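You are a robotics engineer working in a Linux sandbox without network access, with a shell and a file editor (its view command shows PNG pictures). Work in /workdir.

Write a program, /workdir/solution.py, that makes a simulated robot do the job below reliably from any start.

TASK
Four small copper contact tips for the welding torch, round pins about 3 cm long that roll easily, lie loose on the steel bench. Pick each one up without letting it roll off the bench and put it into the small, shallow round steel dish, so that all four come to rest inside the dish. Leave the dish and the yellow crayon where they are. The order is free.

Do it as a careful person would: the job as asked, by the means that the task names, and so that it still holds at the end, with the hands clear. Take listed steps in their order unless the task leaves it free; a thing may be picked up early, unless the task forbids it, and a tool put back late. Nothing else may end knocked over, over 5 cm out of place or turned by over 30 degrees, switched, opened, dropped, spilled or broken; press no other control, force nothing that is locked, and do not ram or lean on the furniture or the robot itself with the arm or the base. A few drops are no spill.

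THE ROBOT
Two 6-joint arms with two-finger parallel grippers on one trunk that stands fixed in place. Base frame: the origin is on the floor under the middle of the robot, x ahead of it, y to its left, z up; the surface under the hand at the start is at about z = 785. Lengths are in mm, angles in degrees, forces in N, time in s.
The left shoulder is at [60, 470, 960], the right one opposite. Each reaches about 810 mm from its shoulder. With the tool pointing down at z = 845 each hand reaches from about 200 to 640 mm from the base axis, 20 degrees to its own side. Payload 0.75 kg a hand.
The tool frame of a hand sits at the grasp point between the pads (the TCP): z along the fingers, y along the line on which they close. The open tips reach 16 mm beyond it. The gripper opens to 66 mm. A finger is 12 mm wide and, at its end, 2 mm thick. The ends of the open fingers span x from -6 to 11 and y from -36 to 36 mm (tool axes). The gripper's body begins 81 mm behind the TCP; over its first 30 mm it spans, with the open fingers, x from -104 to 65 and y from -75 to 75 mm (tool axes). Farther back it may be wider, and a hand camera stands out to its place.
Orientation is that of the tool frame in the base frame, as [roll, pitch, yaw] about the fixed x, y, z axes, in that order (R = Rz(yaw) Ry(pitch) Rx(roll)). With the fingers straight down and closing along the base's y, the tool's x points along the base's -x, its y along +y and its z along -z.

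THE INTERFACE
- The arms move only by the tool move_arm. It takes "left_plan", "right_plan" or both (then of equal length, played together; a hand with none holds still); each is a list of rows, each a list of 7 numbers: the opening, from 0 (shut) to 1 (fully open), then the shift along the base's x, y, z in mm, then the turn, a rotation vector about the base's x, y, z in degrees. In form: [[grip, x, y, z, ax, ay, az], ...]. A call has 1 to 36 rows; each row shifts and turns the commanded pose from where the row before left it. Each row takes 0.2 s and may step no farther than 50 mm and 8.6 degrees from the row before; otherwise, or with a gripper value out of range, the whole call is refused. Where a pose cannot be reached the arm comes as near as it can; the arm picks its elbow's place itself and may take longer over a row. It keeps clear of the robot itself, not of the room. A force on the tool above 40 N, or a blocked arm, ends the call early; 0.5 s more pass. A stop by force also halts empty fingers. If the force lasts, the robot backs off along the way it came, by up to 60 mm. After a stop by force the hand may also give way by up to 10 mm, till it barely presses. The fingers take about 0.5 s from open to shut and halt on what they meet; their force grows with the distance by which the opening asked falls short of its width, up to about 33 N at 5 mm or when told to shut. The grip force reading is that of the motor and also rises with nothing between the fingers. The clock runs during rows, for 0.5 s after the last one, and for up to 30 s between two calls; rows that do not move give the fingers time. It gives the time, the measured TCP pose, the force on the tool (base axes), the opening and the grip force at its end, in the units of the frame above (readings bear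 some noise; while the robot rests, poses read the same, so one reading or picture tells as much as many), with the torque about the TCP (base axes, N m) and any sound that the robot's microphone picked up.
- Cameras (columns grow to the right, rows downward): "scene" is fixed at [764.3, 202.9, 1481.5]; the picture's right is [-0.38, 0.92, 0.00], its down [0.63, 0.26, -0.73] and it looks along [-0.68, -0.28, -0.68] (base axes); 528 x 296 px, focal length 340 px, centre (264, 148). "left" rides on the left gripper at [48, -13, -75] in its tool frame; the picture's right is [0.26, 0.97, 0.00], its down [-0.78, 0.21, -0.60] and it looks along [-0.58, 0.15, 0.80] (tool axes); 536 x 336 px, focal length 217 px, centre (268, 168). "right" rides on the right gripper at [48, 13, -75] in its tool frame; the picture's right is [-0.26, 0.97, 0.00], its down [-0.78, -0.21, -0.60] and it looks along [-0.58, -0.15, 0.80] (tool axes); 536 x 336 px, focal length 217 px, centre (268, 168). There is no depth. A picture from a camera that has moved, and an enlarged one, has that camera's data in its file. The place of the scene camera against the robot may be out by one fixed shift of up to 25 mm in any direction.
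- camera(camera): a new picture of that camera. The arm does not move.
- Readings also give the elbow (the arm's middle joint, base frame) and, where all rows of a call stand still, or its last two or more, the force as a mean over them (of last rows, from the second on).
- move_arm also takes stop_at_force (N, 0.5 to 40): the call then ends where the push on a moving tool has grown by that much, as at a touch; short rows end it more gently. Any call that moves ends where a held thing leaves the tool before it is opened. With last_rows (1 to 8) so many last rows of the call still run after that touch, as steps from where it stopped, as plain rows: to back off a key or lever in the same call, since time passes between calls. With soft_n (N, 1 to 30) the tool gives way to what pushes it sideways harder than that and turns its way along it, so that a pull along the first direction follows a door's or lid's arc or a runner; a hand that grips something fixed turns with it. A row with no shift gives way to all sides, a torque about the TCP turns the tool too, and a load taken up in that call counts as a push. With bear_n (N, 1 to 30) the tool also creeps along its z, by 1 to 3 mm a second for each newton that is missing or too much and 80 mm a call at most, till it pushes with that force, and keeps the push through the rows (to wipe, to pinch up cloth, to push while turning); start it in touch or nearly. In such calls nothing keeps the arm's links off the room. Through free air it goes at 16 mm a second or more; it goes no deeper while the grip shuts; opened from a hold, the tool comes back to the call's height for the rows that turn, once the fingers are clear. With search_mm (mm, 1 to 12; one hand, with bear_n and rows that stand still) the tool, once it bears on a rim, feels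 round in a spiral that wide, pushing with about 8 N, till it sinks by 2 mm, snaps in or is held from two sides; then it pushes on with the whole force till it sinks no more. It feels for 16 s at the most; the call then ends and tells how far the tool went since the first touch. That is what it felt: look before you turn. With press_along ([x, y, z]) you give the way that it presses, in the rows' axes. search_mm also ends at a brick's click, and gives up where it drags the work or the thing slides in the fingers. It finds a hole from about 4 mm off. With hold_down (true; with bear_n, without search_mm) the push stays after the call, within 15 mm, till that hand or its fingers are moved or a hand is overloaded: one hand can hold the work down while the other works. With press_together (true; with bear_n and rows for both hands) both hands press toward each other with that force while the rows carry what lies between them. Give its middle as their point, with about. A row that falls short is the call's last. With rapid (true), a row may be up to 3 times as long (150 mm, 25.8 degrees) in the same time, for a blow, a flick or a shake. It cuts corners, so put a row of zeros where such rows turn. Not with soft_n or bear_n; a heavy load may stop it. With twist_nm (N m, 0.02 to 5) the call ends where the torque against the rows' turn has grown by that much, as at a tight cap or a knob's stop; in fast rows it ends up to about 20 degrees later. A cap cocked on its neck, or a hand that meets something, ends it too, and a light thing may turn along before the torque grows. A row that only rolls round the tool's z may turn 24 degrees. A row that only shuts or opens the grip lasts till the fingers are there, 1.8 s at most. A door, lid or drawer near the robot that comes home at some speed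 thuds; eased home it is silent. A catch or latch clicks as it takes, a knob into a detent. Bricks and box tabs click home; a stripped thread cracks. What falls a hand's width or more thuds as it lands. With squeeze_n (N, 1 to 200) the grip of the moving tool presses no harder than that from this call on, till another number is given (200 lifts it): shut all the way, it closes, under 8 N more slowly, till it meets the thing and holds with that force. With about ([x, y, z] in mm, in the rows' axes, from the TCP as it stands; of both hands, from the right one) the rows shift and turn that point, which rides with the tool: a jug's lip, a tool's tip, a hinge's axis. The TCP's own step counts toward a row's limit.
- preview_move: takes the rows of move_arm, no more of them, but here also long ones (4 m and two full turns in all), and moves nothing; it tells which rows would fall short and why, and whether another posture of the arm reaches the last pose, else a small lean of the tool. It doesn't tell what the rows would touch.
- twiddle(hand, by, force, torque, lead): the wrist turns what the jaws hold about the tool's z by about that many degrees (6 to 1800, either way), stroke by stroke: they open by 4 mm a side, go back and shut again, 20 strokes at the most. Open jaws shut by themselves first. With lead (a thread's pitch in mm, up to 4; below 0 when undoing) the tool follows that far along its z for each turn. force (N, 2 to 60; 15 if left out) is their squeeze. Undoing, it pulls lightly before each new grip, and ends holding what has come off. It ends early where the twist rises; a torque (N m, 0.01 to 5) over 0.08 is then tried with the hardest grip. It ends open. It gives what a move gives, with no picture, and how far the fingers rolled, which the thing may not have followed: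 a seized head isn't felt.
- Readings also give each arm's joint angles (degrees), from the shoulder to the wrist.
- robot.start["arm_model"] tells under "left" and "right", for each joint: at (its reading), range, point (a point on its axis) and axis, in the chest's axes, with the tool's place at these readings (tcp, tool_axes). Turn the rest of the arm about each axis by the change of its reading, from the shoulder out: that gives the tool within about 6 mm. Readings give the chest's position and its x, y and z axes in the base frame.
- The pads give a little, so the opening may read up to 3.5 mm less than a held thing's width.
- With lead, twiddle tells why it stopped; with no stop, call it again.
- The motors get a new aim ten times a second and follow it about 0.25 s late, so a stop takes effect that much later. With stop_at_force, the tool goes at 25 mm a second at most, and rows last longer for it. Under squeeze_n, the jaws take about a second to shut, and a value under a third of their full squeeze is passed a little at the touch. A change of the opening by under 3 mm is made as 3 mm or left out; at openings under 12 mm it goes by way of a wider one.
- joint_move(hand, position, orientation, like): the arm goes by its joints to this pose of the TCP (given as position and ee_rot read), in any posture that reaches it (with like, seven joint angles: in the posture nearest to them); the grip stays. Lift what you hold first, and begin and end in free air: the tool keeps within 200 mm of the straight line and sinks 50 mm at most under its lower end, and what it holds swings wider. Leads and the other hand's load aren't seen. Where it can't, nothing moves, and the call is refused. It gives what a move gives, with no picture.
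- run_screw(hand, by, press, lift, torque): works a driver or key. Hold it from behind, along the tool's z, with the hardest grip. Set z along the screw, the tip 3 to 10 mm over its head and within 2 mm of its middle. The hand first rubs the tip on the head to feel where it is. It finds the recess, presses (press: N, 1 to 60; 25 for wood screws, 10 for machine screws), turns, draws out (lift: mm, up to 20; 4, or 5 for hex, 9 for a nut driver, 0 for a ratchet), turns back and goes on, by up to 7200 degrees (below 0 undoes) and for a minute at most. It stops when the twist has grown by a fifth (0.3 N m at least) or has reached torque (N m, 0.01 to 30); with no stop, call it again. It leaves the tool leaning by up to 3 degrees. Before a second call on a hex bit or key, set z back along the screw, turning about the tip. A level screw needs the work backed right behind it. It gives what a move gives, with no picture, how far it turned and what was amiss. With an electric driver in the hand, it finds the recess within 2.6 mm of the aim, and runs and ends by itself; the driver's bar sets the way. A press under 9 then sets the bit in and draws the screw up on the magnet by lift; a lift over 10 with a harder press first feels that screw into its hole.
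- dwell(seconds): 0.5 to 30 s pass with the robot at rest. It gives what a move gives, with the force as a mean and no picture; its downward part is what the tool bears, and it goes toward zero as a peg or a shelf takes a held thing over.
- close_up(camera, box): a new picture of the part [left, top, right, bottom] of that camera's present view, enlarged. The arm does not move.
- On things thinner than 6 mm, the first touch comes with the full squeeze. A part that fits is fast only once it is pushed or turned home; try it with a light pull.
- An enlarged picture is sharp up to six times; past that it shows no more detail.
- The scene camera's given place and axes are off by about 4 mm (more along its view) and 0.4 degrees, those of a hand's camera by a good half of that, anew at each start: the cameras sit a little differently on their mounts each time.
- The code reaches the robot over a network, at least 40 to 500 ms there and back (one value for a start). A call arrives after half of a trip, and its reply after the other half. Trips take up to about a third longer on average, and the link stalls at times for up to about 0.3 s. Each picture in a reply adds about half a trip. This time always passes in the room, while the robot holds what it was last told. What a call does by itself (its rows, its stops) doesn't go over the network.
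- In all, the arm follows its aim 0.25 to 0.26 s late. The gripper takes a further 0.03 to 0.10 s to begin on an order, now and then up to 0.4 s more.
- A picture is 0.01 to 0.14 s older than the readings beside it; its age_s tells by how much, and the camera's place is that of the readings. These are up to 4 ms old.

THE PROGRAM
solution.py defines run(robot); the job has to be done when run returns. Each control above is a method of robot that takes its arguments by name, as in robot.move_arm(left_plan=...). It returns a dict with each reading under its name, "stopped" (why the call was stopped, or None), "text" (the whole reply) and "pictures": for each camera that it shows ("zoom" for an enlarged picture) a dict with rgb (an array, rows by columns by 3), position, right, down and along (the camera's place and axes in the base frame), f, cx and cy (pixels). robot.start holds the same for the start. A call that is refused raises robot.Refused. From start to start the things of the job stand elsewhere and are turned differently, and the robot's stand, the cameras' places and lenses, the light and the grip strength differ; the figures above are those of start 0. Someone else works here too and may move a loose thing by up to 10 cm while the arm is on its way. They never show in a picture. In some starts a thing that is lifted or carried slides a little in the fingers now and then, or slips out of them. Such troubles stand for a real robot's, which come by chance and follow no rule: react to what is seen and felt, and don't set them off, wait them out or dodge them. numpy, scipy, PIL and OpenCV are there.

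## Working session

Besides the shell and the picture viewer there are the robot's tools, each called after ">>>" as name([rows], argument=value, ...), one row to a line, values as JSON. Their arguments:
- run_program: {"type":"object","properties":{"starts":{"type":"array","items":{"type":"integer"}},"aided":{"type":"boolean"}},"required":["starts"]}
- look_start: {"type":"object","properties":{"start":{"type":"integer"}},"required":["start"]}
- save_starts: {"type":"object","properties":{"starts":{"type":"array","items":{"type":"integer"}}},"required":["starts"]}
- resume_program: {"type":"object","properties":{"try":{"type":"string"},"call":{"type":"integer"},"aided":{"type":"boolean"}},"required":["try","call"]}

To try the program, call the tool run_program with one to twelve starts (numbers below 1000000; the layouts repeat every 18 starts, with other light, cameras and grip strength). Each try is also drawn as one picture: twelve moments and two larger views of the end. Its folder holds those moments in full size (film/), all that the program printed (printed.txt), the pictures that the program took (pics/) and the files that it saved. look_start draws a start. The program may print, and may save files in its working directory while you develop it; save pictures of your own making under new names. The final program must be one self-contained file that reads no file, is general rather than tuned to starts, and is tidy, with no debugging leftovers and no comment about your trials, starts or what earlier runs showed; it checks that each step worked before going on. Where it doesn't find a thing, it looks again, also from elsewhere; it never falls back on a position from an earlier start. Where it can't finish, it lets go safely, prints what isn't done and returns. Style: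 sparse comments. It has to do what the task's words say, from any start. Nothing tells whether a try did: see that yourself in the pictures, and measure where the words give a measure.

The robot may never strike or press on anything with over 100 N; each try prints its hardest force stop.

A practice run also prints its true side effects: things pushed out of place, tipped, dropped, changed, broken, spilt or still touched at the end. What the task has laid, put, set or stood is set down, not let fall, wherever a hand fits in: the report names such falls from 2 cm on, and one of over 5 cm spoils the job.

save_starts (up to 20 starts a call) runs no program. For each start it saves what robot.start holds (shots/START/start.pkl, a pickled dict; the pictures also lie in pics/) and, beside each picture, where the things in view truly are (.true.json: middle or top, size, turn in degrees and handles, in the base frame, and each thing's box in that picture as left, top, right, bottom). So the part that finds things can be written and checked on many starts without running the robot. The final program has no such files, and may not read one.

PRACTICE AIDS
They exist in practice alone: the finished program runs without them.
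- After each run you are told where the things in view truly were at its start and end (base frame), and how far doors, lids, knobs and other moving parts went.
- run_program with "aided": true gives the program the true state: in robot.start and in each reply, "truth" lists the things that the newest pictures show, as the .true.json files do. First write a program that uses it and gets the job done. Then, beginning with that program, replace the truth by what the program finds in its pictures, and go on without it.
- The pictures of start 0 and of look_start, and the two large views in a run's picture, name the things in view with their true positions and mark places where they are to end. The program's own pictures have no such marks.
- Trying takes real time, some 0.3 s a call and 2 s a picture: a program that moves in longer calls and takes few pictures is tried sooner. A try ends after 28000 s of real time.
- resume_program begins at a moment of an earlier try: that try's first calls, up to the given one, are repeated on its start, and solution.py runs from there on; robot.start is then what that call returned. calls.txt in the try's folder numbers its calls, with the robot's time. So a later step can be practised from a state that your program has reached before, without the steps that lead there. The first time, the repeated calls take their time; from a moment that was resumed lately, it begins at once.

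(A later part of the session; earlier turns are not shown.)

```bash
        shift = at_height(np.median(self.scene_errors, axis=0), 0) if self.scene_errors else np.zeros(3)
        if box is None:
            return View(self.robot.camera(camera="scene")["pictures"]["scene"], shift)
        return View(self.robot.close_up(camera="scene", box=box)["pictures"]["zoom"], shift)

    def engage(self, arm):
        for other in self.arms:
            if other is not arm:
                other.park()

    def survey(self):
        """Find the dish, what lies in it and what is still on the bench, with the arms out of the way."""
        self.engage(None)
        whole = self.scene()
        dish = find_dish(whole, WORK_LOW, WORK_HIGH, least_seen=0.6)
        if dish is not None:
            near = self.scene(whole.box(whole.project(at_height(dish, BENCH + 25)), 3.5))
            finer = find_dish(near, dish - 20, dish + 20, least_seen=0.6)
            self.dish = dish if finer is None else finer
            self.note_contents(near)
        elif self.dish is None:
            self.sweep()
            if self.dish is None:
                raise Setback("the dish is nowhere to be seen")
        pins, crayon, span = [], [np.zeros((0, 2))], whole.size / 3
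        for pixel in itertools.product(*(np.linspace(s / 2, 2.5 * s, 4) for s in span)):
            inner = whole.locate(pixel + span * np.dstack(np.mgrid[-1:2, -1:2]).reshape(-1, 2) / 3, BENCH)
            if ((inner > WORK_LOW) & (inner < WORK_HIGH)).all(1).any():
                view = self.scene(whole.box(np.array(pixel), 3))
                view.hide_dish(self.dish)
                pins += find_pins(view, WORK_LOW, WORK_HIGH)
                crayon.append(find_crayon(view, WORK_LOW, WORK_HIGH))
        self.loose, self.crayon = distinct(pins), np.concatenate(crayon)

    def note_contents(self, view):
        pins = find_pins(view, self.dish - 75, self.dish + 75, 0.6, self.dish)
        self.contents = [pin.shifted(-self.dish) for pin in pins]

    def hover(self, arm, xy, height, yaw):
        point = at_height(xy, BENCH + height)
        arm.go(point, tool_rotation(yaw, arm.lean_for(point, yaw)), within=15)

    def dish_in(self, view, near, radius):
        found = find_dish(view, near - radius, near + radius)
        if found is not None:
            self.dish = found
        return found is not None

    def pins_in(self, view, near, radius, step=0.7):
        if self.dish is not None:
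            view.hide_dish(self.dish)
        low, high = np.maximum(near - radius, WORK_LOW), np.minimum(near + radius, WORK_HIGH)
        return sorted(find_pins(view, low, high, step), key=lambda pin: length(pin.xy - near))

    def count_from_above(self):
        """Look into the dish with a hand camera, from a few sides, and keep the fullest count."""
        arm = min(self.arms, key=lambda a: length(a.shoulder[:2] - self.dish))
        self.engage(arm)
        arm.opening, best = FULL_GAP, self.contents
        for turn, back in ((0, 0), (1.0, 30), (-1.0, 30)):
            yaw = arm.outward(self.dish) + turn
            self.hover(arm, self.dish - back * heading(yaw), 150, yaw)
            if self.dish_in(arm.look(), self.dish, 100):
                self.note_contents(arm.look(at_height(self.dish, BENCH + FLOOR_HEIGHT), 2))
                best = max(best, self.contents, key=len)
            if len(best) >= PIN_COUNT:
                break
        self.contents = best

    def sweep(self):
        """Search the bench with the hand cameras until a loose tip and the dish are known."""
        for arm in self.arms:
            self.engage(arm)
            arm.opening, side = FULL_GAP, np.sign(arm.shoulder[1])
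            for x, y in ((250, 100), (335, 100), (420, 100), (505, 100), (520, 360), (430, 360), (340, 360), (250, 360)):
                spot = np.array([x, y * side], float)
                self.hover(arm, spot, 210, 0)
                self.dish_in(arm.look(), spot, 200)
                pins = []
                for across in (-90, 90):
                    pins += self.pins_in(arm.look(at_height(spot + [10, across], BENCH), 2), spot, 200)
                self.loose = [pin for pin in distinct(pins) if self.troubles(pin) < 3]
                if self.loose and self.dish is not None:
                    return

    def troubles(self, pin):
        return sum(length(pin.xy - xy) < 20 for xy in self.failures)

    def choose_arm(self, pin):
        def cost(arm):
            to_pin, to_dish = (length(xy - arm.shoulder[:2]) for xy in (pin.xy, self.dish))
            return to_pin + 3 * max(to_pin - EASY_REACH, 0) + 200 * (not self.serves_dish(arm)) + max(to_dish - 600, 0)
        return min(self.arms, key=cost)

    def serves_dish(self, arm):
        return arm.reaches(at_height(self.dish - 15 * heading(arm.outward(self.dish)), BENCH + CARRY_HEIGHT))

    def approach(self, arm, guess):
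        """Find the pin afresh from above; returns it with the low things around it."""
        middle = arm.outward(guess.xy) / 2
        yaw = middle + wrap(guess.angle - middle, np.pi)
        arm.rise(LOOK_HEIGHT)
        arm.opening = FULL_GAP
        for height, zoom in ((LOOK_HEIGHT, 2), (220, 1.6)):
            self.hover(arm, guess.xy + 0.1 * height * heading(yaw), height, yaw)
            whole = arm.look(calibrate=True)
            known = self.dish
            dish_seen = length(known - guess.xy) < 190 and self.dish_in(whole, known, 110)
            pins = self.pins_in(arm.look(at_height(guess.xy, BENCH), zoom), guess.xy, 130)
            if pins:
                break
        else:
            raise Setback("a tip is no longer where it was seen")
        pin = pins[0]
        moved = pin.xy - guess.xy
        others = [other.shifted(moved if length(moved) < 45 else 0) for other in self.loose]
        others = [other for other in distinct(pins[1:] + others) if length(other.xy - pin.xy) > 7.5]
        crayon = find_crayon(whole, pin.xy - 80, pin.xy + 80)
        clutter = np.concatenate([crayon] + [other.points() for other in others])
        dish = self.dish if dish_seen or length(moved) > 45 else self.dish + moved
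        return pin, choose_grasp(arm, pin, dish, clutter)

    def sight(self, arm, pin, tolerance, zoom, calibrate=False):
        view = arm.look(at_height(pin.xy, BENCH) * 0.7 + arm.tip * 0.3, zoom, calibrate)
        pins = find_pins(view, pin.xy - tolerance - 25, pin.xy + tolerance + 25, 0.5)
        pins = [p for p in pins if length(p.xy - pin.xy) < tolerance and abs(wrap(p.angle - pin.angle, np.pi)) < 0.5]
        if not pins:
            raise Setback("a tip has moved")
        found = min(pins, key=lambda p: length(p.xy - pin.xy))
        return Pin(found.xy, pin.angle + wrap(found.angle - pin.angle, np.pi), found.score)

    def pick(self, arm, guess):
        pin, grasp = self.approach(arm, guess)
        arm.opening = grasp.opening
        for height, tolerance, zoom in ((80, None, None), (45, 25, 2), (15, 14, 2.5)):
            rotation = grasp.rotation(pin)
            arm.go(grasp.point(pin) + rotation[:, 2] / rotation[2, 2] * height, rotation,
                   within=4 + height / 10, stride=max(10, height / 2))
            if tolerance:
                pin = self.sight(arm, pin, tolerance, zoom, calibrate=height > 30)
        for retries in (2, 1, 0):
            touched = arm.touch_down(grasp.point(pin), grasp.rotation(pin), overshoot=12)
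            excess = arm.tip[2] - grasp.point(pin)[2]
            if not touched or excess > 9:
                raise Setback("the fingers did not come down on the bench")
            arm.height_error, expected = arm.height_error + excess, arm.height_error
            pin = self.sight(arm, pin, 12, 3)
            along, across = abs((pin.xy - arm.tip[:2]) @ np.array([heading(arm.yaw), heading(arm.yaw + np.pi / 2)]).T)
            if along < (2.2 if retries else 3.5) and across < (grasp.opening - grasp.width) / 2 - 1.5:
                break
            arm.height_error = expected
            if not retries:
                raise Setback("the fingers would not centre on a tip")
            arm.rise(14, stride=10)
        arm.set_opening(0, squeeze_n=SQUEEZE)
        if not grasp.width - 3.5 < arm.gap < grasp.width + 2.5:
            raise Setback("the fingers missed a tip")
        arm.held_width = grasp.width
        arm.rise(CARRY_HEIGHT, stride=15)
        return pin

    def free_spot(self, arm, yaw):
        """A place on the dish's floor, from its centre, that is well away from the other tips."""
        def merit(spot):
            footprint = np.r_[Pin(spot, yaw).points(), Pin(spot, yaw + np.pi / 2).points()]
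            room = min([pin.distance(footprint).min() for pin in self.contents] + [14])
            point = at_height(self.dish + spot, BENCH + CARRY_HEIGHT)
            lean = arm.lean_for(point, yaw)
            overreach = max(arm.stretch(point, tool_rotation(yaw, lean)) - EASY_REACH, 0)
            near_wall = max(length(spot - 0.5 * lean * heading(yaw)) - 27, 0)
            return 2 * room - 0.3 * abs(length(spot) - 22) - 0.3 * lean - overreach - 3 * near_wall

        return max((spot for radius in (5, 14, 22, 27) for spot in circle((0, 0), radius, 16)), key=merit)

    def carry(self, arm, xy):
        yaw, point = arm.outward(xy), at_height(xy, BENCH + CARRY_HEIGHT)
        rotation = tool_rotation(yaw, arm.lean_for(point, yaw))
        arm.rise(CARRY_HEIGHT)
        arm.go(point, rotation, within=14, stride=30)
        return rotation

    def lay(self, arm, xy, level, rotation):
        """Lower the held pin on to a surface and let go; False, and still holding, if none is felt there."""
        target = at_height(xy, BENCH + level)
        arm.go(target + rotation[:, 2] / rotation[2, 2] * 12, rotation, within=5, tries=2, stride=15)
        if not arm.touch_down(target, rotation, overshoot=7) or arm.tip[2] > target[2] + 14:
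            return False
        opening, arm.held_width = arm.held_width + 9, 0.0
        arm.set_opening(opening)
        arm.rise(LOOK_HEIGHT)
        return True

    def relocate_dish(self, arm):
        if self.dish_in(arm.look(), self.dish, 110):
            return
        arm.rise(170)
        if not self.dish_in(arm.look(), self.dish, 150) and not self.dish_in(self.scene(), self.dish, 150):
            raise Setback("the dish is no longer where it was seen")

    def deliver(self, arm):
        for _ in range(5):
            if not self.serves_dish(arm):
                return self.hand_over(arm)
            yaw = arm.outward(self.dish) + (np.pi / 2 if arm.held_width == PIN_LENGTH else 0)
            spot = self.free_spot(arm, arm.outward(self.dish))
            rotation = self.carry(arm, self.dish + spot)
            self.relocate_dish(arm)
            if length(arm.tip - at_height(self.dish + spot, BENCH + CARRY_HEIGHT)) > 30:
                continue
            if length(arm.tip[:2] - self.dish - spot) > 12:
                rotation = self.carry(arm, self.dish + spot)
            if self.lay(arm, self.dish + spot, FLOOR_HEIGHT, rotation):
                self.contents.append(Pin(spot, yaw))
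                return
        raise Setback("the dish's floor could not be felt")

    def hand_over(self, arm):
        """Lay the held pin on a clear part of the bench that the other arm reaches too."""
        def cost(xy):
            room = min([length(xy - self.dish) - RIM_RADIUS] + [pin.distance(xy) for pin in self.loose]
                       + list(length(self.crayon - xy)))
            return max(length(xy - a.shoulder[:2]) for a in self.arms) + 10 * max(60 - room, 0)

        xy = min(np.dstack(np.mgrid[330:470:10, -200:201:10]).reshape(-1, 2).astype(float), key=cost)
        if not self.lay(arm, xy, 0, self.carry(arm, xy)):
            raise Setback("the bench could not be felt")
        self.loose.append(Pin(xy, arm.outward(xy)))

    def recover(self, arm, home):
        """After a setback, put back what is held and get the fingers clear."""
        for _ in range(3):
            try:
                if arm.held_width and self.lay(arm, home, 0, self.carry(arm, home)):
                    return
                if not arm.held_width:
                    if arm.opening == 0 and arm.tip[2] < BENCH + 10:
                        arm.set_opening(arm.gap + 12)
                    arm.rise(LOOK_HEIGHT)
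                    return
            except (Setback, self.robot.Refused):
                pass

    def transfer(self, guess):
        arm = self.choose_arm(guess)
        home = guess.xy
        try:
            self.engage(arm)
            home = self.pick(arm, guess).xy
            if not self.scene_errors and length(home - guess.xy) < 45:
                self.scene_errors.append(home - guess.xy)
            self.deliver(arm)
            return True
        except (Setback, self.robot.Refused) as setback:
            print(f"Setback: {setback}")
            if not isinstance(setback, Dropped):
                self.failures.append(guess.xy)
            self.recover(arm, home)
            return False

    def work(self):
        """Returns the number of tips last seen in the dish."""
        for _ in range(24):
            try:
                self.survey()
                left_over = self.loose
                self.loose = [pin for pin in left_over if self.troubles(pin) < 3]
                if not self.loose and len(self.contents) < PIN_COUNT:
                    self.count_from_above()
                    if len(self.contents) < PIN_COUNT:
                        self.sweep()
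                if not self.loose:
                    break
                while self.loose:
                    self.loose.sort(key=lambda pin: (self.troubles(pin), not self.choose_arm(pin).parked) [0])
                    self.loose.sort(key=lambda pin: (self.troubles(pin), self.choose_arm(pin).parked))
                    if not self.transfer(self.loose.pop(0)):
                        break
            except (Setback, self.robot.Refused) as setback:
                print(f"Setback: {setback}")
        return len(self.contents)


def run(robot):
    job = Job(robot)
    count = job.work()
    job.engage(None)
    if count >= PIN_COUNT:
        print("All four contact tips are in the dish.")
    else:
        print(f"Not done: only {count} of {PIN_COUNT} contact tips are seen in the dish.")
EOF
sed -i '/not self.choose_arm(pin).parked) \[0\]/d' sol.py
cat > harness.py <<'EOF'


# ---- debug harness ----
import pickle as _pk, functools as _ft, traceback as _tb, time as _time
_LOG=[]; _DBG=open('dbg.txt','w'); _depth=[0]
def _d(*a): print(' '*_depth[0],*a,file=_DBG,flush=True)
np.set_printoptions(precision=1,suppress=True,linewidth=200)
_stack=[]
class _Proxy:
    def __init__(s,r): s._r=r; s.start=r.start; s.Refused=r.Refused
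    def __getattr__(s,n):
        f=getattr(s._r,n)
        def g(**k):
            r=f(**k)
            if n=='move_arm':
                h='left' if 'left_plan' in k else 'right'; rows=np.array(k[h+'_plan'])
                _d(h[0],r['time_s'],len(rows),rows[:,1:4].sum(0),'->',r[h+'_position'],r[h+'_ee_rot'],'F',r[h+'_contact_force'][2],'g',r[h+'_finger_gap'],(r['stopped'] or '')[:100],'THUD' if 'heard' in r['text'] else '')
                _LOG.append(('move',h,tuple(_stack),rows,None,{a:b for a,b in r.items() if a!='text'}))
            else:
                _d('pic',sum(e[0]=='pic' for e in _LOG),k)
                _LOG.append(('pic',k['camera'],tuple(_stack),list(r['pictures'].values())[0],r.get('truth'),k))
            return r
        return g
def _short(x):
    if isinstance(x,Pin): return f'Pin({x.xy} {np.degrees(x.angle):.0f} s{x.score:.2f})'
    if isinstance(x,(list,tuple)): return '['+','.join(_short(y) for y in x)+']'
    if isinstance(x,np.ndarray) and x.size>6: return f'arr{x.shape}'
    return str(x)
def _wrap(owner,name):
    f=owner[name] if isinstance(owner,dict) else getattr(owner,name)
    def g(*a,**k):
        _stack.append(name)
        quiet=isinstance(owner,dict)
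        if not quiet: _d('>',name); _depth[0]+=1
        try:
            r=f(*a,**k)
            if r is not None: _d('=',name,_short(r))
            _LOG.append(('call',name,tuple(_stack),_short(r)))
            if name=='survey': _d('SURVEY',a[0].dish,'loose',_short(a[0].loose),'in',_short(a[0].contents))
            if name=='sight':
                arm=a[1]; _d('OFFSET',(r.xy-arm.tip[:2])@np.array([heading(arm.yaw),heading(arm.yaw+np.pi/2)]).T,'h',round(arm.tip[2]-BENCH,1),'herr',round(arm.height_error,1))
            return r
        except Exception as e:
            _d('!',name,repr(e)[:100]); raise
        finally:
            _stack.pop()
            if not quiet: _depth[0]-=1
    if isinstance(owner,dict): owner[name]=g
    else: setattr(owner,name,g)
for _n in 'survey count_from_above sweep approach sight pick carry lay relocate_dish deliver hand_over recover transfer'.split(): _wrap(Job,_n)
for _n in 'touch_down park'.split(): _wrap(Arm,_n)
for _n in 'find_pins find_dish camera_offset choose_grasp'.split(): _wrap(globals(),_n)
_run=run
def run(robot):
    _LOG.append(('start',robot.start))
    try: _run(_Proxy(robot))
    finally: _pk.dump(_LOG,open('log.pkl','wb'))
EOF
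cat sol.py harness.py > solution.py; python3 -c "import solution"; rm -f dbg.txt; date
```

```text
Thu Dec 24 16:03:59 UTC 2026
```

>>> run_program(starts=[0,1])

```text
start 0: the program ran to its end; ended at 233 s after 191 calls; force stops 0; side effects: none; picture: runs/006_start0/film.png
truly, at the start (base frame, mm): contact tip middle [382.0, 192.0, 788.0], turned 84.0 degrees; tip dish middle [292.0, -8.0, 806.0], turned -3.0 degrees; contact tip middle [377.0, 136.0, 788.0], turned -167.0 degrees; contact tip middle [314.0, -174.0, 788.0], turned -167.0 degrees; contact tip middle [330.0, -272.0, 788.0], turned -63.0 degrees; yellow marking crayon middle [395.0, 290.0, 790.0], turned -90.0 degrees; channel offcut middle [610.0, 56.0, 810.0], turned -92.0 degrees; angle bracket middle [587.0, -150.0, 804.0], turned -90.0 degrees; fillet base plate middle [570.0, -150.0, 787.0], turned -90.0 degrees; channel offcut middle [610.0, -21.0, 810.0], turned -90.0 degrees; butt joint plate middle [564.0, 290.0, 787.0], turned -90.0 degrees; butt joint plate middle [616.0, 290.0, 787.0], turned -90.0 degrees
truly, at the end (base frame, mm): contact tip middle [290.0, 9.0, 802.0], turned 117.0 degrees; tip dish middle [292.0, -8.0, 806.0], turned -4.0 degrees; contact tip middle [320.0, -4.0, 802.0], turned 118.0 degrees; contact tip middle [287.0, -34.0, 802.0], turned 60.0 degrees; yellow marking crayon middle [395.0, 290.0, 790.0], turned -90.0 degrees
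All four contact tips are in the dish.

start 1: the program ran to its end; ended at 227 s after 178 calls; force stops 0; side effects: none; picture: runs/006_start1/film.png
truly, at the start (base frame, mm): contact tip middle [319.0, 283.0, 788.0], turned -66.0 degrees; tip dish middle [349.0, 35.0, 806.0], turned 102.0 degrees; contact tip middle [453.0, 168.0, 788.0], turned 37.0 degrees; contact tip middle [356.0, -131.0, 788.0], turned 169.0 degrees; contact tip middle [416.0, -302.0, 788.0], turned -113.0 degrees; yellow marking crayon middle [395.0, 340.0, 790.0], turned -90.0 degrees; channel offcut middle [610.0, 106.0, 810.0], turned -92.0 degrees; fillet base plate middle [570.0, -100.0, 787.0], turned -90.0 degrees; angle bracket middle [587.0, -100.0, 804.0], turned -90.0 degrees; channel offcut middle [610.0, 29.0, 810.0], turned -90.0 degrees; butt joint plate middle [564.0, 340.0, 787.0], turned -90.0 degrees; butt joint plate middle [616.0, 340.0, 787.0], turned -90.0 degrees
truly, at the end (base frame, mm): contact tip middle [370.0, 34.0, 802.0], turned -55.0 degrees; tip dish middle [349.0, 35.0, 806.0], turned 102.0 degrees; contact tip middle [344.0, 52.0, 802.0], turned -59.0 degrees; contact tip middle [359.0, 16.0, 802.0], turned -121.0 degrees; contact tip middle [332.0, 21.0, 802.0], turned -118.0 degrees; yellow marking crayon middle [395.0, 340.0, 790.0], turned -90.0 degrees
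truly, parts that move: near clamp arm turns from 0 (shut) to 85 (open) degrees: 1.3 at the start, 1.3 to 1.3 on the way, 1.3 at the end; near clamp handle turns from 0 (shut) to 60 (open) degrees: -0 at the start, -0 to -0 on the way, -0 at the end
All four contact tips are in the dish.
```

```bash
cd /workdir && wc -l sol.py harness.py && cat sol.py
```

```text
  810 sol.py
   57 harness.py
  867 total
"""Pick four copper contact tips off the bench and lay them in the steel dish."""
import itertools
from dataclasses import dataclass

import cv2
import numpy as np
from scipy.ndimage import map_coordinates, maximum_filter
from scipy.optimize import minimize
from scipy.spatial.transform import Rotation

PIN_COUNT = 4
BENCH = 785.0
WORK_LOW, WORK_HIGH = np.array([170.0, -600.0]), np.array([640.0, 560.0])

PIN_RADIUS, PIN_LENGTH = 3.6, 28.0
PIN_PROFILE = ([-14, -8.1, -7.9, 7, 14], [2.2, 2.2, 3.8, 3.8, 2.2])  # stem, body, nose
RIM_RADIUS, RIM_HEIGHT = 73.0, 41.0
FLOOR_RADIUS, FLOOR_HEIGHT = 59.0, 13.5

TIP = np.array([3.5, 0.0, 16.0])  # middle of the fingers' end edges, tool frame
FULL_GAP = 66.0
WRIST_BACK = 216.0
EASY_REACH, FULL_REACH = 572.0, 592.0  # shoulder to wrist
MAX_LEAN = 25
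SQUEEZE = 15
LOOK_HEIGHT, CARRY_HEIGHT = 110.0, 62.0
UP = np.array([0.0, 0.0, 1.0])


class Setback(Exception):
    """A step did not work; the job goes on from a fresh look."""


class Dropped(Setback):
    pass


# Geometry

def heading(angle):
    return np.array([np.cos(angle), np.sin(angle)])


def bearing(vector):
    return np.arctan2(vector[1], vector[0])


def wrap(angle, period=2 * np.pi):
    return (angle + period / 2) % period - period / 2


def length(vectors):
    return np.linalg.norm(vectors, axis=-1)


def at_height(xy, z):
    xy = np.asarray(xy, float)
    return np.concatenate([xy, np.full(xy.shape[:-1] + (1,), z)], axis=-1)


def circle(centre, radius, count=72):
    return np.asarray(centre) + radius * heading(np.arange(count) * 2 * np.pi / count).T


def tool_rotation(yaw, lean=0):
    """Fingers down, camera looking along yaw; a lean (degrees) swings the fingers that way."""
    return Rotation.from_euler("yz", [-np.radians(lean), yaw]).as_matrix() @ np.diag([-1.0, 1, -1])


def finger(gap, side, height):
    """Corners of one finger's section at this height over its end, tool frame."""
    front, back = 8 + 0.23 * height, -1 - 0.46 * height
    inner, outer = gap / 2 + 0.5, gap / 2 + 2 + 0.4 * height
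    corners = [[front, outer], [front, inner], [back, inner + 0.12 * height], [back, outer]]
    return at_height(corners, TIP[2] - height) * [1, side, 1]


@dataclass(eq=False)
class Pin:
    xy: np.ndarray
    angle: float
    score: float = 0.0

    def points(self):
        return self.xy + np.linspace(-12, 12, 7)[:, None] * heading(self.angle)

    def distance(self, points):
        return length(np.asarray(points)[..., None, :] - self.points()).min(-1)

    def shifted(self, shift):
        return Pin(self.xy + shift, self.angle, self.score)


def distinct(pins, apart=5):
    kept = []
    for pin in sorted(pins, key=lambda p: -p.score):
        if all(np.mean(other.distance(pin.points()) < apart) < 0.3 for other in kept):
            kept.append(pin)
    return kept


# Vision

class View:
    """A picture with its camera; `hidden` marks pixels that are not to be searched."""

    def __init__(self, picture, shift=(0, 0, 0)):
        self.rgb = np.asarray(picture["rgb"]).astype(np.float32)
        self.eye = np.asarray(picture["position"], float) + shift
        self.axes = np.array([picture["right"], picture["down"], picture["along"]], float)
        self.f = float(picture["f"])
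        self.centre = np.array([picture["cx"], picture["cy"]], float)
        self.size = np.array(self.rgb.shape[1::-1])
        self.hidden = np.zeros(self.rgb.shape[:2], np.uint8)

    def project(self, points):
        local = (np.asarray(points, float) - self.eye) @ self.axes.T
        return self.centre + self.f * local[..., :2] / np.maximum(local[..., 2:], 1e-3)

    def locate(self, pixels, z):
        rays = at_height((np.asarray(pixels, float) - self.centre) / self.f, 1.0) @ self.axes
        return (self.eye + rays * (z - self.eye[2]) / np.minimum(rays[..., 2:], -0.05))[..., :2]

    def box(self, pixel, zoom):
        span = self.size / zoom
        corner = np.clip(pixel - span / 2, 0, self.size - span)
        return [int(round(v)) for v in (*corner, *(corner + span))]

    def hide(self, points):
        if ((points - self.eye) @ self.axes[2]).min() > 5:
            cv2.fillConvexPoly(self.hidden, cv2.convexHull(self.project(points).astype(np.int32)), 1)

    def hide_dish(self, centre):
        self.hide(np.r_[at_height(circle(centre, RIM_RADIUS + 2), BENCH + RIM_HEIGHT),
                        at_height(circle(centre, FLOOR_RADIUS - 3), BENCH)])


class Plan:
    """Part of a view redrawn as seen from above, on the level plane z."""

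    def __init__(self, view, low, high, z, step):
        corners = view.locate(view.size * [[0, 0], [1, 0], [0, 1], [1, 1]], z)
        self.low = np.maximum(low, corners.min(0))
        high = np.maximum(np.minimum(high, corners.max(0)), self.low + 40)
        self.step = step
        self.xy = np.dstack(np.meshgrid(*(np.arange(a, b, step) for a, b in zip(self.low, high)), indexing="ij"))
        pixels = np.clip(view.project(at_height(self.xy, z)) - 0.5, -9, 9999).astype(np.float32)
        pixels_per_step = step * view.f / length(at_height((self.low + high) / 2, z) - view.eye)
        source = cv2.GaussianBlur(view.rgb, (0, 0), max(0.5, 0.45 * pixels_per_step))
        rgb = cv2.remap(source, pixels, None, cv2.INTER_LINEAR, borderMode=cv2.BORDER_REPLICATE)
        self.seen = cv2.remap(1 - view.hidden, pixels, None, cv2.INTER_NEAREST) > 0
        red, green, blue = np.moveaxis(np.log(rgb + 8), 2, 0)
        self.grey = np.log(rgb.mean(2) + 8)
        self.warmth = red - blue
        self.yellow = self.seen & (green - blue > 0.28) & (green - blue > 0.62 * self.warmth)

    def sample(self, image, xy):
        return map_coordinates(image, np.moveaxis((xy - self.low) / self.step, -1, 0), order=1)

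    def excess(self, image, window=36):
        """The image less its local median, unseen parts being filled in from around them."""
        weight = self.seen.astype(np.float32)
        total, share = (cv2.GaussianBlur(a, (0, 0), 8 / self.step) for a in (image * weight, weight))
        image = np.where(self.seen, image, total / (share + 1e-6))
        low, span = image.min(), np.ptp(image) + 1e-6
        coded = ((image - low) * 255 / span + 0.5).astype(np.uint8)
        median = cv2.medianBlur(coded, int(window / self.step) | 1) * span / 255 + low
        return ((image - median) * self.seen).astype(np.float32)


def pin_outline(pose, slant, margins):
    """Silhouettes of a lying pin in a plan, grown by each margin.

    The pose is x, y, turn and stretch, the last two in mm at the pin's end;
    slant is the run of the line of sight per unit of height.
    """
    half = PIN_LENGTH / 2
    axis, side = heading(pose[2] / half), heading(pose[2] / half + np.pi / 2)
    scale, widen = 1 + pose[3] / half, np.hypot(1, slant @ side)
    margins = np.array(margins)[:, None]
    stations, across = np.linspace(-13, 13, 18), np.linspace(-1.3, 1.3, 5) * widen
    r = np.interp(stations, *PIN_PROFILE) * widen * scale + margins
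    end = (half + 2 * abs(slant @ axis)) * scale + margins + 0 * across
    u = np.hstack([stations * scale + 0 * r] * 2 + [end, -end])
    v = np.hstack([r, -r] + [across + 0 * end] * 2)
    return pose[:2] + u[..., None] * axis + v[..., None] * side


def bar_kernel(angle, step):
    reach = int(20 / step)
    grid = np.dstack(np.mgrid[-reach:reach + 1, -reach:reach + 1]) * step
    u, v = abs(grid @ heading(angle)), abs(grid @ heading(angle + np.pi / 2))
    inner = (u < 12) & (v < 3.3)
    ring = (u < 19) & (v < 9) & ((u > 16) | (v > 5.5))
    return (inner / inner.sum() - ring / ring.sum()).astype(np.float32)


def fit_pin(plan, likeness, xy, angle, slant):
    """Pose and contrast of the outline that best parts pin from ground."""
    def cost(pose):
        bands = plan.sample(likeness, pin_outline(pose, slant, (-1.5, -0.7, 0.9, 1.8)))
        return bands[2:].mean() - bands[:2].mean() + 0.01 * pose[3] ** 2

    fits = []
    for flip in (0, np.pi):
        start = np.r_[xy, (angle + flip) * PIN_LENGTH / 2, 0]
        simplex = start + np.r_[np.zeros((1, 4)), 1.2 * np.eye(4)]
        fits.append(minimize(cost, start, method="Nelder-Mead",
                             options=dict(initial_simplex=simplex, xatol=0.1, fatol=0.003, maxfev=120)))
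    best = min(fits, key=lambda fit: fit.fun)
    return best.x, -best.fun


def find_pins(view, low, high, step=0.7, dish=None):
    """Pins on the bench or, given its centre, on the dish's floor; best first."""
    z = BENCH + PIN_RADIUS + (0 if dish is None else FLOOR_HEIGHT)
    plan = Plan(view, low, high, z, step)
    if dish is not None:
        plan.seen &= length(plan.xy - dish) < FLOOR_RADIUS + 7
    if plan.seen.sum() * step ** 2 < 600:
        return []
    warm, bright = plan.excess(plan.warmth), plan.excess(plan.grey)
    # Glare can turn a pin's top face white, so brightness counts as well as colour.
    likeness = np.clip((np.maximum(warm, 0) + np.maximum(bright - 0.08, 0)) / 0.3, 0, 1)
    if dish is not None:
        likeness = np.clip(warm / 0.14, 0, 1)
    likeness[cv2.dilate(plan.yellow.astype(np.uint8), np.ones((5, 5))) > 0] = 0
    angles = np.arange(16) * np.pi / 16
    response = np.array([cv2.filter2D(likeness, -1, bar_kernel(a, step)) for a in angles])
    best = response.max(0)
    peaks = np.argwhere((best > 0.12) & (best == maximum_filter(best, int(5 / step) | 1)))
    colour = np.array([cv2.filter2D(np.clip(warm, 0, 0.3), -1, bar_kernel(a, step)) for a in angles]).max(0)
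    pins = []
    for i, j in sorted(peaks, key=lambda p: -colour[tuple(p)])[:14]:
        slant = (plan.xy[i, j] - view.eye[:2]) / (view.eye[2] - z)
        pose, contrast = fit_pin(plan, likeness, plan.xy[i, j], angles[response[:, i, j].argmax()], slant)
        outlines = pin_outline(pose, slant, (-1.5, -0.7, 1.3, 2.4))
        greys, warmths = (plan.sample(image, outlines) for image in (plan.grey, plan.warmth))
        copper = np.percentile(warmths[:2].mean(0) - warmths[2:].mean(0), 70)
        edge = np.percentile(np.hypot(greys[:2].mean(0) - greys[2], 2 * (warmths[:2].mean(0) - warmths[2])), 25)
        visible = plan.sample(plan.seen.astype(np.float32), outlines[1]).mean()
        if dish is None:
            real = contrast > 0.28 and copper > 0.06 and edge > 0.13
        else:
            real = contrast > 0.25 and copper > 0.04 and length(pose[:2] - dish) < FLOOR_RADIUS - 1
        if real and visible > 0.85:
            pins.append(Pin(pose[:2], pose[2] * 2 / PIN_LENGTH, contrast))
    return distinct(pins)


def find_crayon(view, low, high):
    plan = Plan(view, low, high, BENCH + 5, 2.0)
    return plan.xy[cv2.morphologyEx(plan.yellow.astype(np.uint8), cv2.MORPH_OPEN, np.ones((2, 2))) > 0]


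def find_dish(view, low, high, least_seen=0.35, step=1.25):
    """Centre of the dish, from its round rim and the bright steel within; None if it is not in view."""
    plan = Plan(view, low - 100, high + 100, BENCH + RIM_HEIGHT, step)
    slopes = np.array([np.gradient(cv2.GaussianBlur(c, (0, 0), 0.7), step) for c in (plan.grey, 3 * plan.warmth)])
    seen = cv2.erode(plan.seen.astype(np.uint8), np.ones((5, 5))).astype(np.float32)
    (rows, columns), pad, count = seen.shape, int(80 / step), 72
    radii = RIM_RADIUS + np.array([-2.5, 0, 2.5])
    votes, cover = np.zeros((2, len(radii), rows, columns), np.float32)
    padded = np.pad(seen, pad)
    for normal in circle((0, 0), 1, count):
        across = np.hypot(*(slopes[:, 0] * normal[0] + slopes[:, 1] * normal[1]))
        along = np.hypot(*(slopes[:, 1] * normal[0] - slopes[:, 0] * normal[1]))
        edge = np.tanh(np.maximum(across - 1.5 * along - 0.01, 0) / 0.04).astype(np.float32)
        edge = np.pad(cv2.GaussianBlur(cv2.dilate(edge, np.ones((3, 3))), (0, 0), 0.8) * seen, pad)
        for k, radius in enumerate(radii):
            i, j = np.round(pad + normal * radius / step).astype(int)
            votes[k] += edge[i:i + rows, j:j + columns]
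            cover[k] += padded[i:i + rows, j:j + columns]
    score = (votes / np.maximum(cover + 4, least_seen * count)).max(0)
    peaks = np.argwhere((score > 0.6) & (score == maximum_filter(score, 15)))
    for i, j in sorted(peaks, key=lambda p: -score[tuple(p)])[:6]:
        distance = length(plan.xy - plan.xy[i, j]) - RIM_RADIUS
        inside, around = plan.seen & (distance < -6), plan.seen & (distance > 6) & (distance < 40)
        if inside.any() and around.any() and np.median(plan.grey[inside]) > np.median(plan.grey[around]) + 0.03:
            return plan.xy[i, j]
    return None


def camera_offset(view, position, rotation, gap):
    """Shift of a hand camera, in tool axes, that lays the fingers' known outline on their picture."""
    grey = np.log(cv2.GaussianBlur(view.rgb.mean(2), (0, 0), 0.6) + 8)
    depth = (position + rotation @ TIP - view.eye) @ view.axes[2]
    pixels_per_mm = view.f / depth
    points, normals = [], []
    for side in (-1, 1):
        end, above = (view.project(position + finger(gap, side, h) @ rotation.T) for h in (0, 10))
        middle = np.r_[end, above].mean(0)
        for a, b in ((above[0], end[0]), (end[1], end[2]), (end[2], above[2])):
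            normal = np.array([a[1] - b[1], b[0] - a[0]]) / length(b - a)
            points += list(np.linspace(a, b, 10)[1:-1] - 0.5)
            normals += [normal * np.sign(normal @ ((a + b) / 2 - middle))] * 8
    shifts = np.dstack(np.mgrid[-6:6.1:0.25, -6:6.1:0.25]).reshape(-1, 1, 2)
    outside, inside = (map_coordinates(grey, (points + (shifts + s * np.array(normals)) * pixels_per_mm).T[::-1],
                                       order=1, mode="nearest") for s in (0.5, -0.5))
    score = np.tanh((outside - inside) / 0.25).mean(0)
    return -rotation.T @ (shifts[score.argmax(), 0] @ view.axes[:2]), score.max()


# Motion

class Arm:
    """One arm, steered by the middle of its fingertips and corrected on its readings."""

    def __init__(self, robot, name):
        self.robot, self.name = robot, name
        start = robot.start
        self.shoulder = (np.array(start["arm_model"][name]["point"][1]) @ np.array(start["chest axes"])
                         + start["chest position"])
        self.opening = FULL_GAP
        self.held_width = 0.0
        self.height_error = 0.0
        self.camera_offsets = []
        self.parked = False
        self.read(start)
        camera = View(start["pictures"][name])
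        self.camera_place = self.rotation.T @ (camera.eye - self.position)
        self.camera_axes = camera.axes @ self.rotation

    def read(self, reply):
        self.position = np.array(reply[f"{self.name}_position"], float)
        self.rotation = Rotation.from_euler("xyz", reply[f"{self.name}_ee_rot"], degrees=True).as_matrix()
        self.gap = reply[f"{self.name}_finger_gap"]
        self.push = reply[f"{self.name}_contact_force"][2]

    @property
    def tip(self):
        return self.position + self.rotation @ TIP - self.height_error * UP

    @property
    def yaw(self):
< truncated lines 340-501 >
...ter % 2) + (17 - slack) / 3
                    + max(stretch - EASY_REACH, 0) / 4 + 3 * max(7 - room, 0))
            ranked.append((cost, room, grasp))
    if not ranked:
        raise Setback("a tip is out of reach")
    _, room, grasp = min(ranked, key=lambda entry: entry[0])
    if room < -3:
        raise Setback("no room for the fingers beside a tip")
    return grasp


# The job

class Job:
    def __init__(self, robot):
        self.robot = robot
        self.arms = [Arm(robot, name) for name in ("left", "right")]
        self.scene_errors = []
        self.dish = None
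        self.loose = []
        self.contents = []  # pins in the dish, from its centre
        self.crayon = np.zeros((0, 2))
        self.failures = []

    def scene(self, box=None):
        shift = at_height(np.median(self.scene_errors, axis=0), 0) if self.scene_errors else np.zeros(3)
        if box is None:
            return View(self.robot.camera(camera="scene")["pictures"]["scene"], shift)
        return View(self.robot.close_up(camera="scene", box=box)["pictures"]["zoom"], shift)

    def engage(self, arm):
        for other in self.arms:
            if other is not arm:
                other.park()

    def survey(self):
        """Find the dish, what lies in it and what is still on the bench, with the arms out of the way."""
        self.engage(None)
        whole = self.scene()
        dish = find_dish(whole, WORK_LOW, WORK_HIGH, least_seen=0.6)
        if dish is not None:
            near = self.scene(whole.box(whole.project(at_height(dish, BENCH + 25)), 3.5))
            finer = find_dish(near, dish - 20, dish + 20, least_seen=0.6)
            self.dish = dish if finer is None else finer
            self.note_contents(near)
        elif self.dish is None:
            self.sweep()
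            if self.dish is None:
                raise Setback("the dish is nowhere to be seen")
        pins, crayon, span = [], [np.zeros((0, 2))], whole.size / 3
        for pixel in itertools.product(*(np.linspace(s / 2, 2.5 * s, 4) for s in span)):
            inner = whole.locate(pixel + span * np.dstack(np.mgrid[-1:2, -1:2]).reshape(-1, 2) / 3, BENCH)
            if ((inner > WORK_LOW) & (inner < WORK_HIGH)).all(1).any():
                view = self.scene(whole.box(np.array(pixel), 3))
                view.hide_dish(self.dish)
                pins += find_pins(view, WORK_LOW, WORK_HIGH)
                crayon.append(find_crayon(view, WORK_LOW, WORK_HIGH))
        self.loose, self.crayon = distinct(pins), np.concatenate(crayon)

    def note_contents(self, view):
        pins = find_pins(view, self.dish - 75, self.dish + 75, 0.6, self.dish)
        self.contents = [pin.shifted(-self.dish) for pin in pins]

    def hover(self, arm, xy, height, yaw):
        point = at_height(xy, BENCH + height)
        arm.go(point, tool_rotation(yaw, arm.lean_for(point, yaw)), within=15)

    def dish_in(self, view, near, radius):
        found = find_dish(view, near - radius, near + radius)
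        if found is not None:
            self.dish = found
        return found is not None

    def pins_in(self, view, near, radius, step=0.7):
        if self.dish is not None:
            view.hide_dish(self.dish)
        low, high = np.maximum(near - radius, WORK_LOW), np.minimum(near + radius, WORK_HIGH)
        return sorted(find_pins(view, low, high, step), key=lambda pin: length(pin.xy - near))

    def count_from_above(self):
        """Look into the dish with a hand camera, from a few sides, and keep the fullest count."""
        arm = min(self.arms, key=lambda a: length(a.shoulder[:2] - self.dish))
        self.engage(arm)
        arm.opening, best = FULL_GAP, self.contents
        for turn, back in ((0, 0), (1.0, 30), (-1.0, 30)):
            yaw = arm.outward(self.dish) + turn
            self.hover(arm, self.dish - back * heading(yaw), 150, yaw)
            if self.dish_in(arm.look(), self.dish, 100):
                self.note_contents(arm.look(at_height(self.dish, BENCH + FLOOR_HEIGHT), 2))
                best = max(best, self.contents, key=len)
            if len(best) >= PIN_COUNT:
                break
        self.contents = best

    def sweep(self):
        """Search the bench with the hand cameras until a loose tip and the dish are known."""
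        for arm in self.arms:
            self.engage(arm)
            arm.opening, side = FULL_GAP, np.sign(arm.shoulder[1])
            for x, y in ((250, 100), (335, 100), (420, 100), (505, 100), (520, 360), (430, 360), (340, 360), (250, 360)):
                spot = np.array([x, y * side], float)
                self.hover(arm, spot, 210, 0)
                self.dish_in(arm.look(), spot, 200)
                pins = []
                for across in (-90, 90):
                    pins += self.pins_in(arm.look(at_height(spot + [10, across], BENCH), 2), spot, 200)
                self.loose = [pin for pin in distinct(pins) if self.troubles(pin) < 3]
                if self.loose and self.dish is not None:
                    return

    def troubles(self, pin):
        return sum(length(pin.xy - xy) < 20 for xy in self.failures)

    def choose_arm(self, pin):
        def cost(arm):
            to_pin, to_dish = (length(xy - arm.shoulder[:2]) for xy in (pin.xy, self.dish))
            return to_pin + 3 * max(to_pin - EASY_REACH, 0) + 200 * (not self.serves_dish(arm)) + max(to_dish - 600, 0)
        return min(self.arms, key=cost)

    def serves_dish(self, arm):
        return arm.reaches(at_height(self.dish - 15 * heading(arm.outward(self.dish)), BENCH + CARRY_HEIGHT))

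    def approach(self, arm, guess):
        """Find the pin afresh from above; returns it with the low things around it."""
        middle = arm.outward(guess.xy) / 2
        yaw = middle + wrap(guess.angle - middle, np.pi)
        arm.rise(LOOK_HEIGHT)
        arm.opening = FULL_GAP
        for height, zoom in ((LOOK_HEIGHT, 2), (220, 1.6)):
            self.hover(arm, guess.xy + 0.1 * height * heading(yaw), height, yaw)
            whole = arm.look(calibrate=True)
            known = self.dish
            dish_seen = length(known - guess.xy) < 190 and self.dish_in(whole, known, 110)
            pins = self.pins_in(arm.look(at_height(guess.xy, BENCH), zoom), guess.xy, 130)
            if pins:
                break
        else:
            raise Setback("a tip is no longer where it was seen")
        pin = pins[0]
        moved = pin.xy - guess.xy
        others = [other.shifted(moved if length(moved) < 45 else 0) for other in self.loose]
        others = [other for other in distinct(pins[1:] + others) if length(other.xy - pin.xy) > 7.5]
        crayon = find_crayon(whole, pin.xy - 80, pin.xy + 80)
        clutter = np.concatenate([crayon] + [other.points() for other in others])
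        dish = self.dish if dish_seen or length(moved) > 45 else self.dish + moved
        return pin, choose_grasp(arm, pin, dish, clutter)

    def sight(self, arm, pin, tolerance, zoom, calibrate=False):
        view = arm.look(at_height(pin.xy, BENCH) * 0.7 + arm.tip * 0.3, zoom, calibrate)
        pins = find_pins(view, pin.xy - tolerance - 25, pin.xy + tolerance + 25, 0.5)
        pins = [p for p in pins if length(p.xy - pin.xy) < tolerance and abs(wrap(p.angle - pin.angle, np.pi)) < 0.5]
        if not pins:
            raise Setback("a tip has moved")
        found = min(pins, key=lambda p: length(p.xy - pin.xy))
        return Pin(found.xy, pin.angle + wrap(found.angle - pin.angle, np.pi), found.score)

    def pick(self, arm, guess):
        pin, grasp = self.approach(arm, guess)
        arm.opening = grasp.opening
        for height, tolerance, zoom in ((80, None, None), (45, 25, 2), (15, 14, 2.5)):
            rotation = grasp.rotation(pin)
            arm.go(grasp.point(pin) + rotation[:, 2] / rotation[2, 2] * height, rotation,
                   within=4 + height / 10, stride=max(10, height / 2))
            if tolerance:
                pin = self.sight(arm, pin, tolerance, zoom, calibrate=height > 30)
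        for retries in (2, 1, 0):
            touched = arm.touch_down(grasp.point(pin), grasp.rotation(pin), overshoot=12)
            excess = arm.tip[2] - grasp.point(pin)[2]
            if not touched or excess > 9:
                raise Setback("the fingers did not come down on the bench")
            arm.height_error, expected = arm.height_error + excess, arm.height_error
            pin = self.sight(arm, pin, 12, 3)
            along, across = abs((pin.xy - arm.tip[:2]) @ np.array([heading(arm.yaw), heading(arm.yaw + np.pi / 2)]).T)
            if along < (2.2 if retries else 3.5) and across < (grasp.opening - grasp.width) / 2 - 1.5:
                break
            arm.height_error = expected
            if not retries:
                raise Setback("the fingers would not centre on a tip")
            arm.rise(14, stride=10)
        arm.set_opening(0, squeeze_n=SQUEEZE)
        if not grasp.width - 3.5 < arm.gap < grasp.width + 2.5:
            raise Setback("the fingers missed a tip")
        arm.held_width = grasp.width
        arm.rise(CARRY_HEIGHT, stride=15)
        return pin

    def free_spot(self, arm, yaw):
        """A place on the dish's floor, from its centre, that is well away from the other tips."""
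        def merit(spot):
            footprint = np.r_[Pin(spot, yaw).points(), Pin(spot, yaw + np.pi / 2).points()]
            room = min([pin.distance(footprint).min() for pin in self.contents] + [14])
            point = at_height(self.dish + spot, BENCH + CARRY_HEIGHT)
            lean = arm.lean_for(point, yaw)
            overreach = max(arm.stretch(point, tool_rotation(yaw, lean)) - EASY_REACH, 0)
            near_wall = max(length(spot - 0.5 * lean * heading(yaw)) - 27, 0)
            return 2 * room - 0.3 * abs(length(spot) - 22) - 0.3 * lean - overreach - 3 * near_wall

        return max((spot for radius in (5, 14, 22, 27) for spot in circle((0, 0), radius, 16)), key=merit)

    def carry(self, arm, xy):
        yaw, point = arm.outward(xy), at_height(xy, BENCH + CARRY_HEIGHT)
        rotation = tool_rotation(yaw, arm.lean_for(point, yaw))
        arm.rise(CARRY_HEIGHT)
        arm.go(point, rotation, within=14, stride=30)
        return rotation

    def lay(self, arm, xy, level, rotation):
        """Lower the held pin on to a surface and let go; False, and still holding, if none is felt there."""
        target = at_height(xy, BENCH + level)
        arm.go(target + rotation[:, 2] / rotation[2, 2] * 12, rotation, within=5, tries=2, stride=15)
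        if not arm.touch_down(target, rotation, overshoot=7) or arm.tip[2] > target[2] + 14:
            return False
        opening, arm.held_width = arm.held_width + 9, 0.0
        arm.set_opening(opening)
        arm.rise(LOOK_HEIGHT)
        return True

    def relocate_dish(self, arm):
        if self.dish_in(arm.look(), self.dish, 110):
            return
        arm.rise(170)
        if not self.dish_in(arm.look(), self.dish, 150) and not self.dish_in(self.scene(), self.dish, 150):
            raise Setback("the dish is no longer where it was seen")

    def deliver(self, arm):
        for _ in range(5):
            if not self.serves_dish(arm):
                return self.hand_over(arm)
            yaw = arm.outward(self.dish) + (np.pi / 2 if arm.held_width == PIN_LENGTH else 0)
            spot = self.free_spot(arm, arm.outward(self.dish))
            rotation = self.carry(arm, self.dish + spot)
            self.relocate_dish(arm)
            if length(arm.tip - at_height(self.dish + spot, BENCH + CARRY_HEIGHT)) > 30:
                continue
            if length(arm.tip[:2] - self.dish - spot) > 12:
                rotation = self.carry(arm, self.dish + spot)
            if self.lay(arm, self.dish + spot, FLOOR_HEIGHT, rotation):
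                self.contents.append(Pin(spot, yaw))
                return
        raise Setback("the dish's floor could not be felt")

    def hand_over(self, arm):
        """Lay the held pin on a clear part of the bench that the other arm reaches too."""
        def cost(xy):
            room = min([length(xy - self.dish) - RIM_RADIUS] + [pin.distance(xy) for pin in self.loose]
                       + list(length(self.crayon - xy)))
            return max(length(xy - a.shoulder[:2]) for a in self.arms) + 10 * max(60 - room, 0)

        xy = min(np.dstack(np.mgrid[330:470:10, -200:201:10]).reshape(-1, 2).astype(float), key=cost)
        if not self.lay(arm, xy, 0, self.carry(arm, xy)):
            raise Setback("the bench could not be felt")
        self.loose.append(Pin(xy, arm.outward(xy)))

    def recover(self, arm, home):
        """After a setback, put back what is held and get the fingers clear."""
        for _ in range(3):
            try:
                if arm.held_width and self.lay(arm, home, 0, self.carry(arm, home)):
                    return
                if not arm.held_width:
                    if arm.opening == 0 and arm.tip[2] < BENCH + 10:
                        arm.set_opening(arm.gap + 12)
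                    arm.rise(LOOK_HEIGHT)
                    return
            except (Setback, self.robot.Refused):
                pass

    def transfer(self, guess):
        arm = self.choose_arm(guess)
        home = guess.xy
        try:
            self.engage(arm)
            home = self.pick(arm, guess).xy
            if not self.scene_errors and length(home - guess.xy) < 45:
                self.scene_errors.append(home - guess.xy)
            self.deliver(arm)
            return True
        except (Setback, self.robot.Refused) as setback:
            print(f"Setback: {setback}")
            if not isinstance(setback, Dropped):
                self.failures.append(guess.xy)
            self.recover(arm, home)
            return False

    def work(self):
        """Returns the number of tips last seen in the dish."""
        for _ in range(24):
            try:
                self.survey()
                left_over = self.loose
                self.loose = [pin for pin in left_over if self.troubles(pin) < 3]
                if not self.loose and len(self.contents) < PIN_COUNT:
                    self.count_from_above()
                    if len(self.contents) < PIN_COUNT:
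                        self.sweep()
                if not self.loose:
                    break
                while self.loose:
                    self.loose.sort(key=lambda pin: (self.troubles(pin), self.choose_arm(pin).parked))
                    if not self.transfer(self.loose.pop(0)):
                        break
            except (Setback, self.robot.Refused) as setback:
                print(f"Setback: {setback}")
        return len(self.contents)


def run(robot):
    job = Job(robot)
    count = job.work()
    job.engage(None)
    if count >= PIN_COUNT:
        print("All four contact tips are in the dish.")
    else:
        print(f"Not done: only {count} of {PIN_COUNT} contact tips are seen in the dish.")
```

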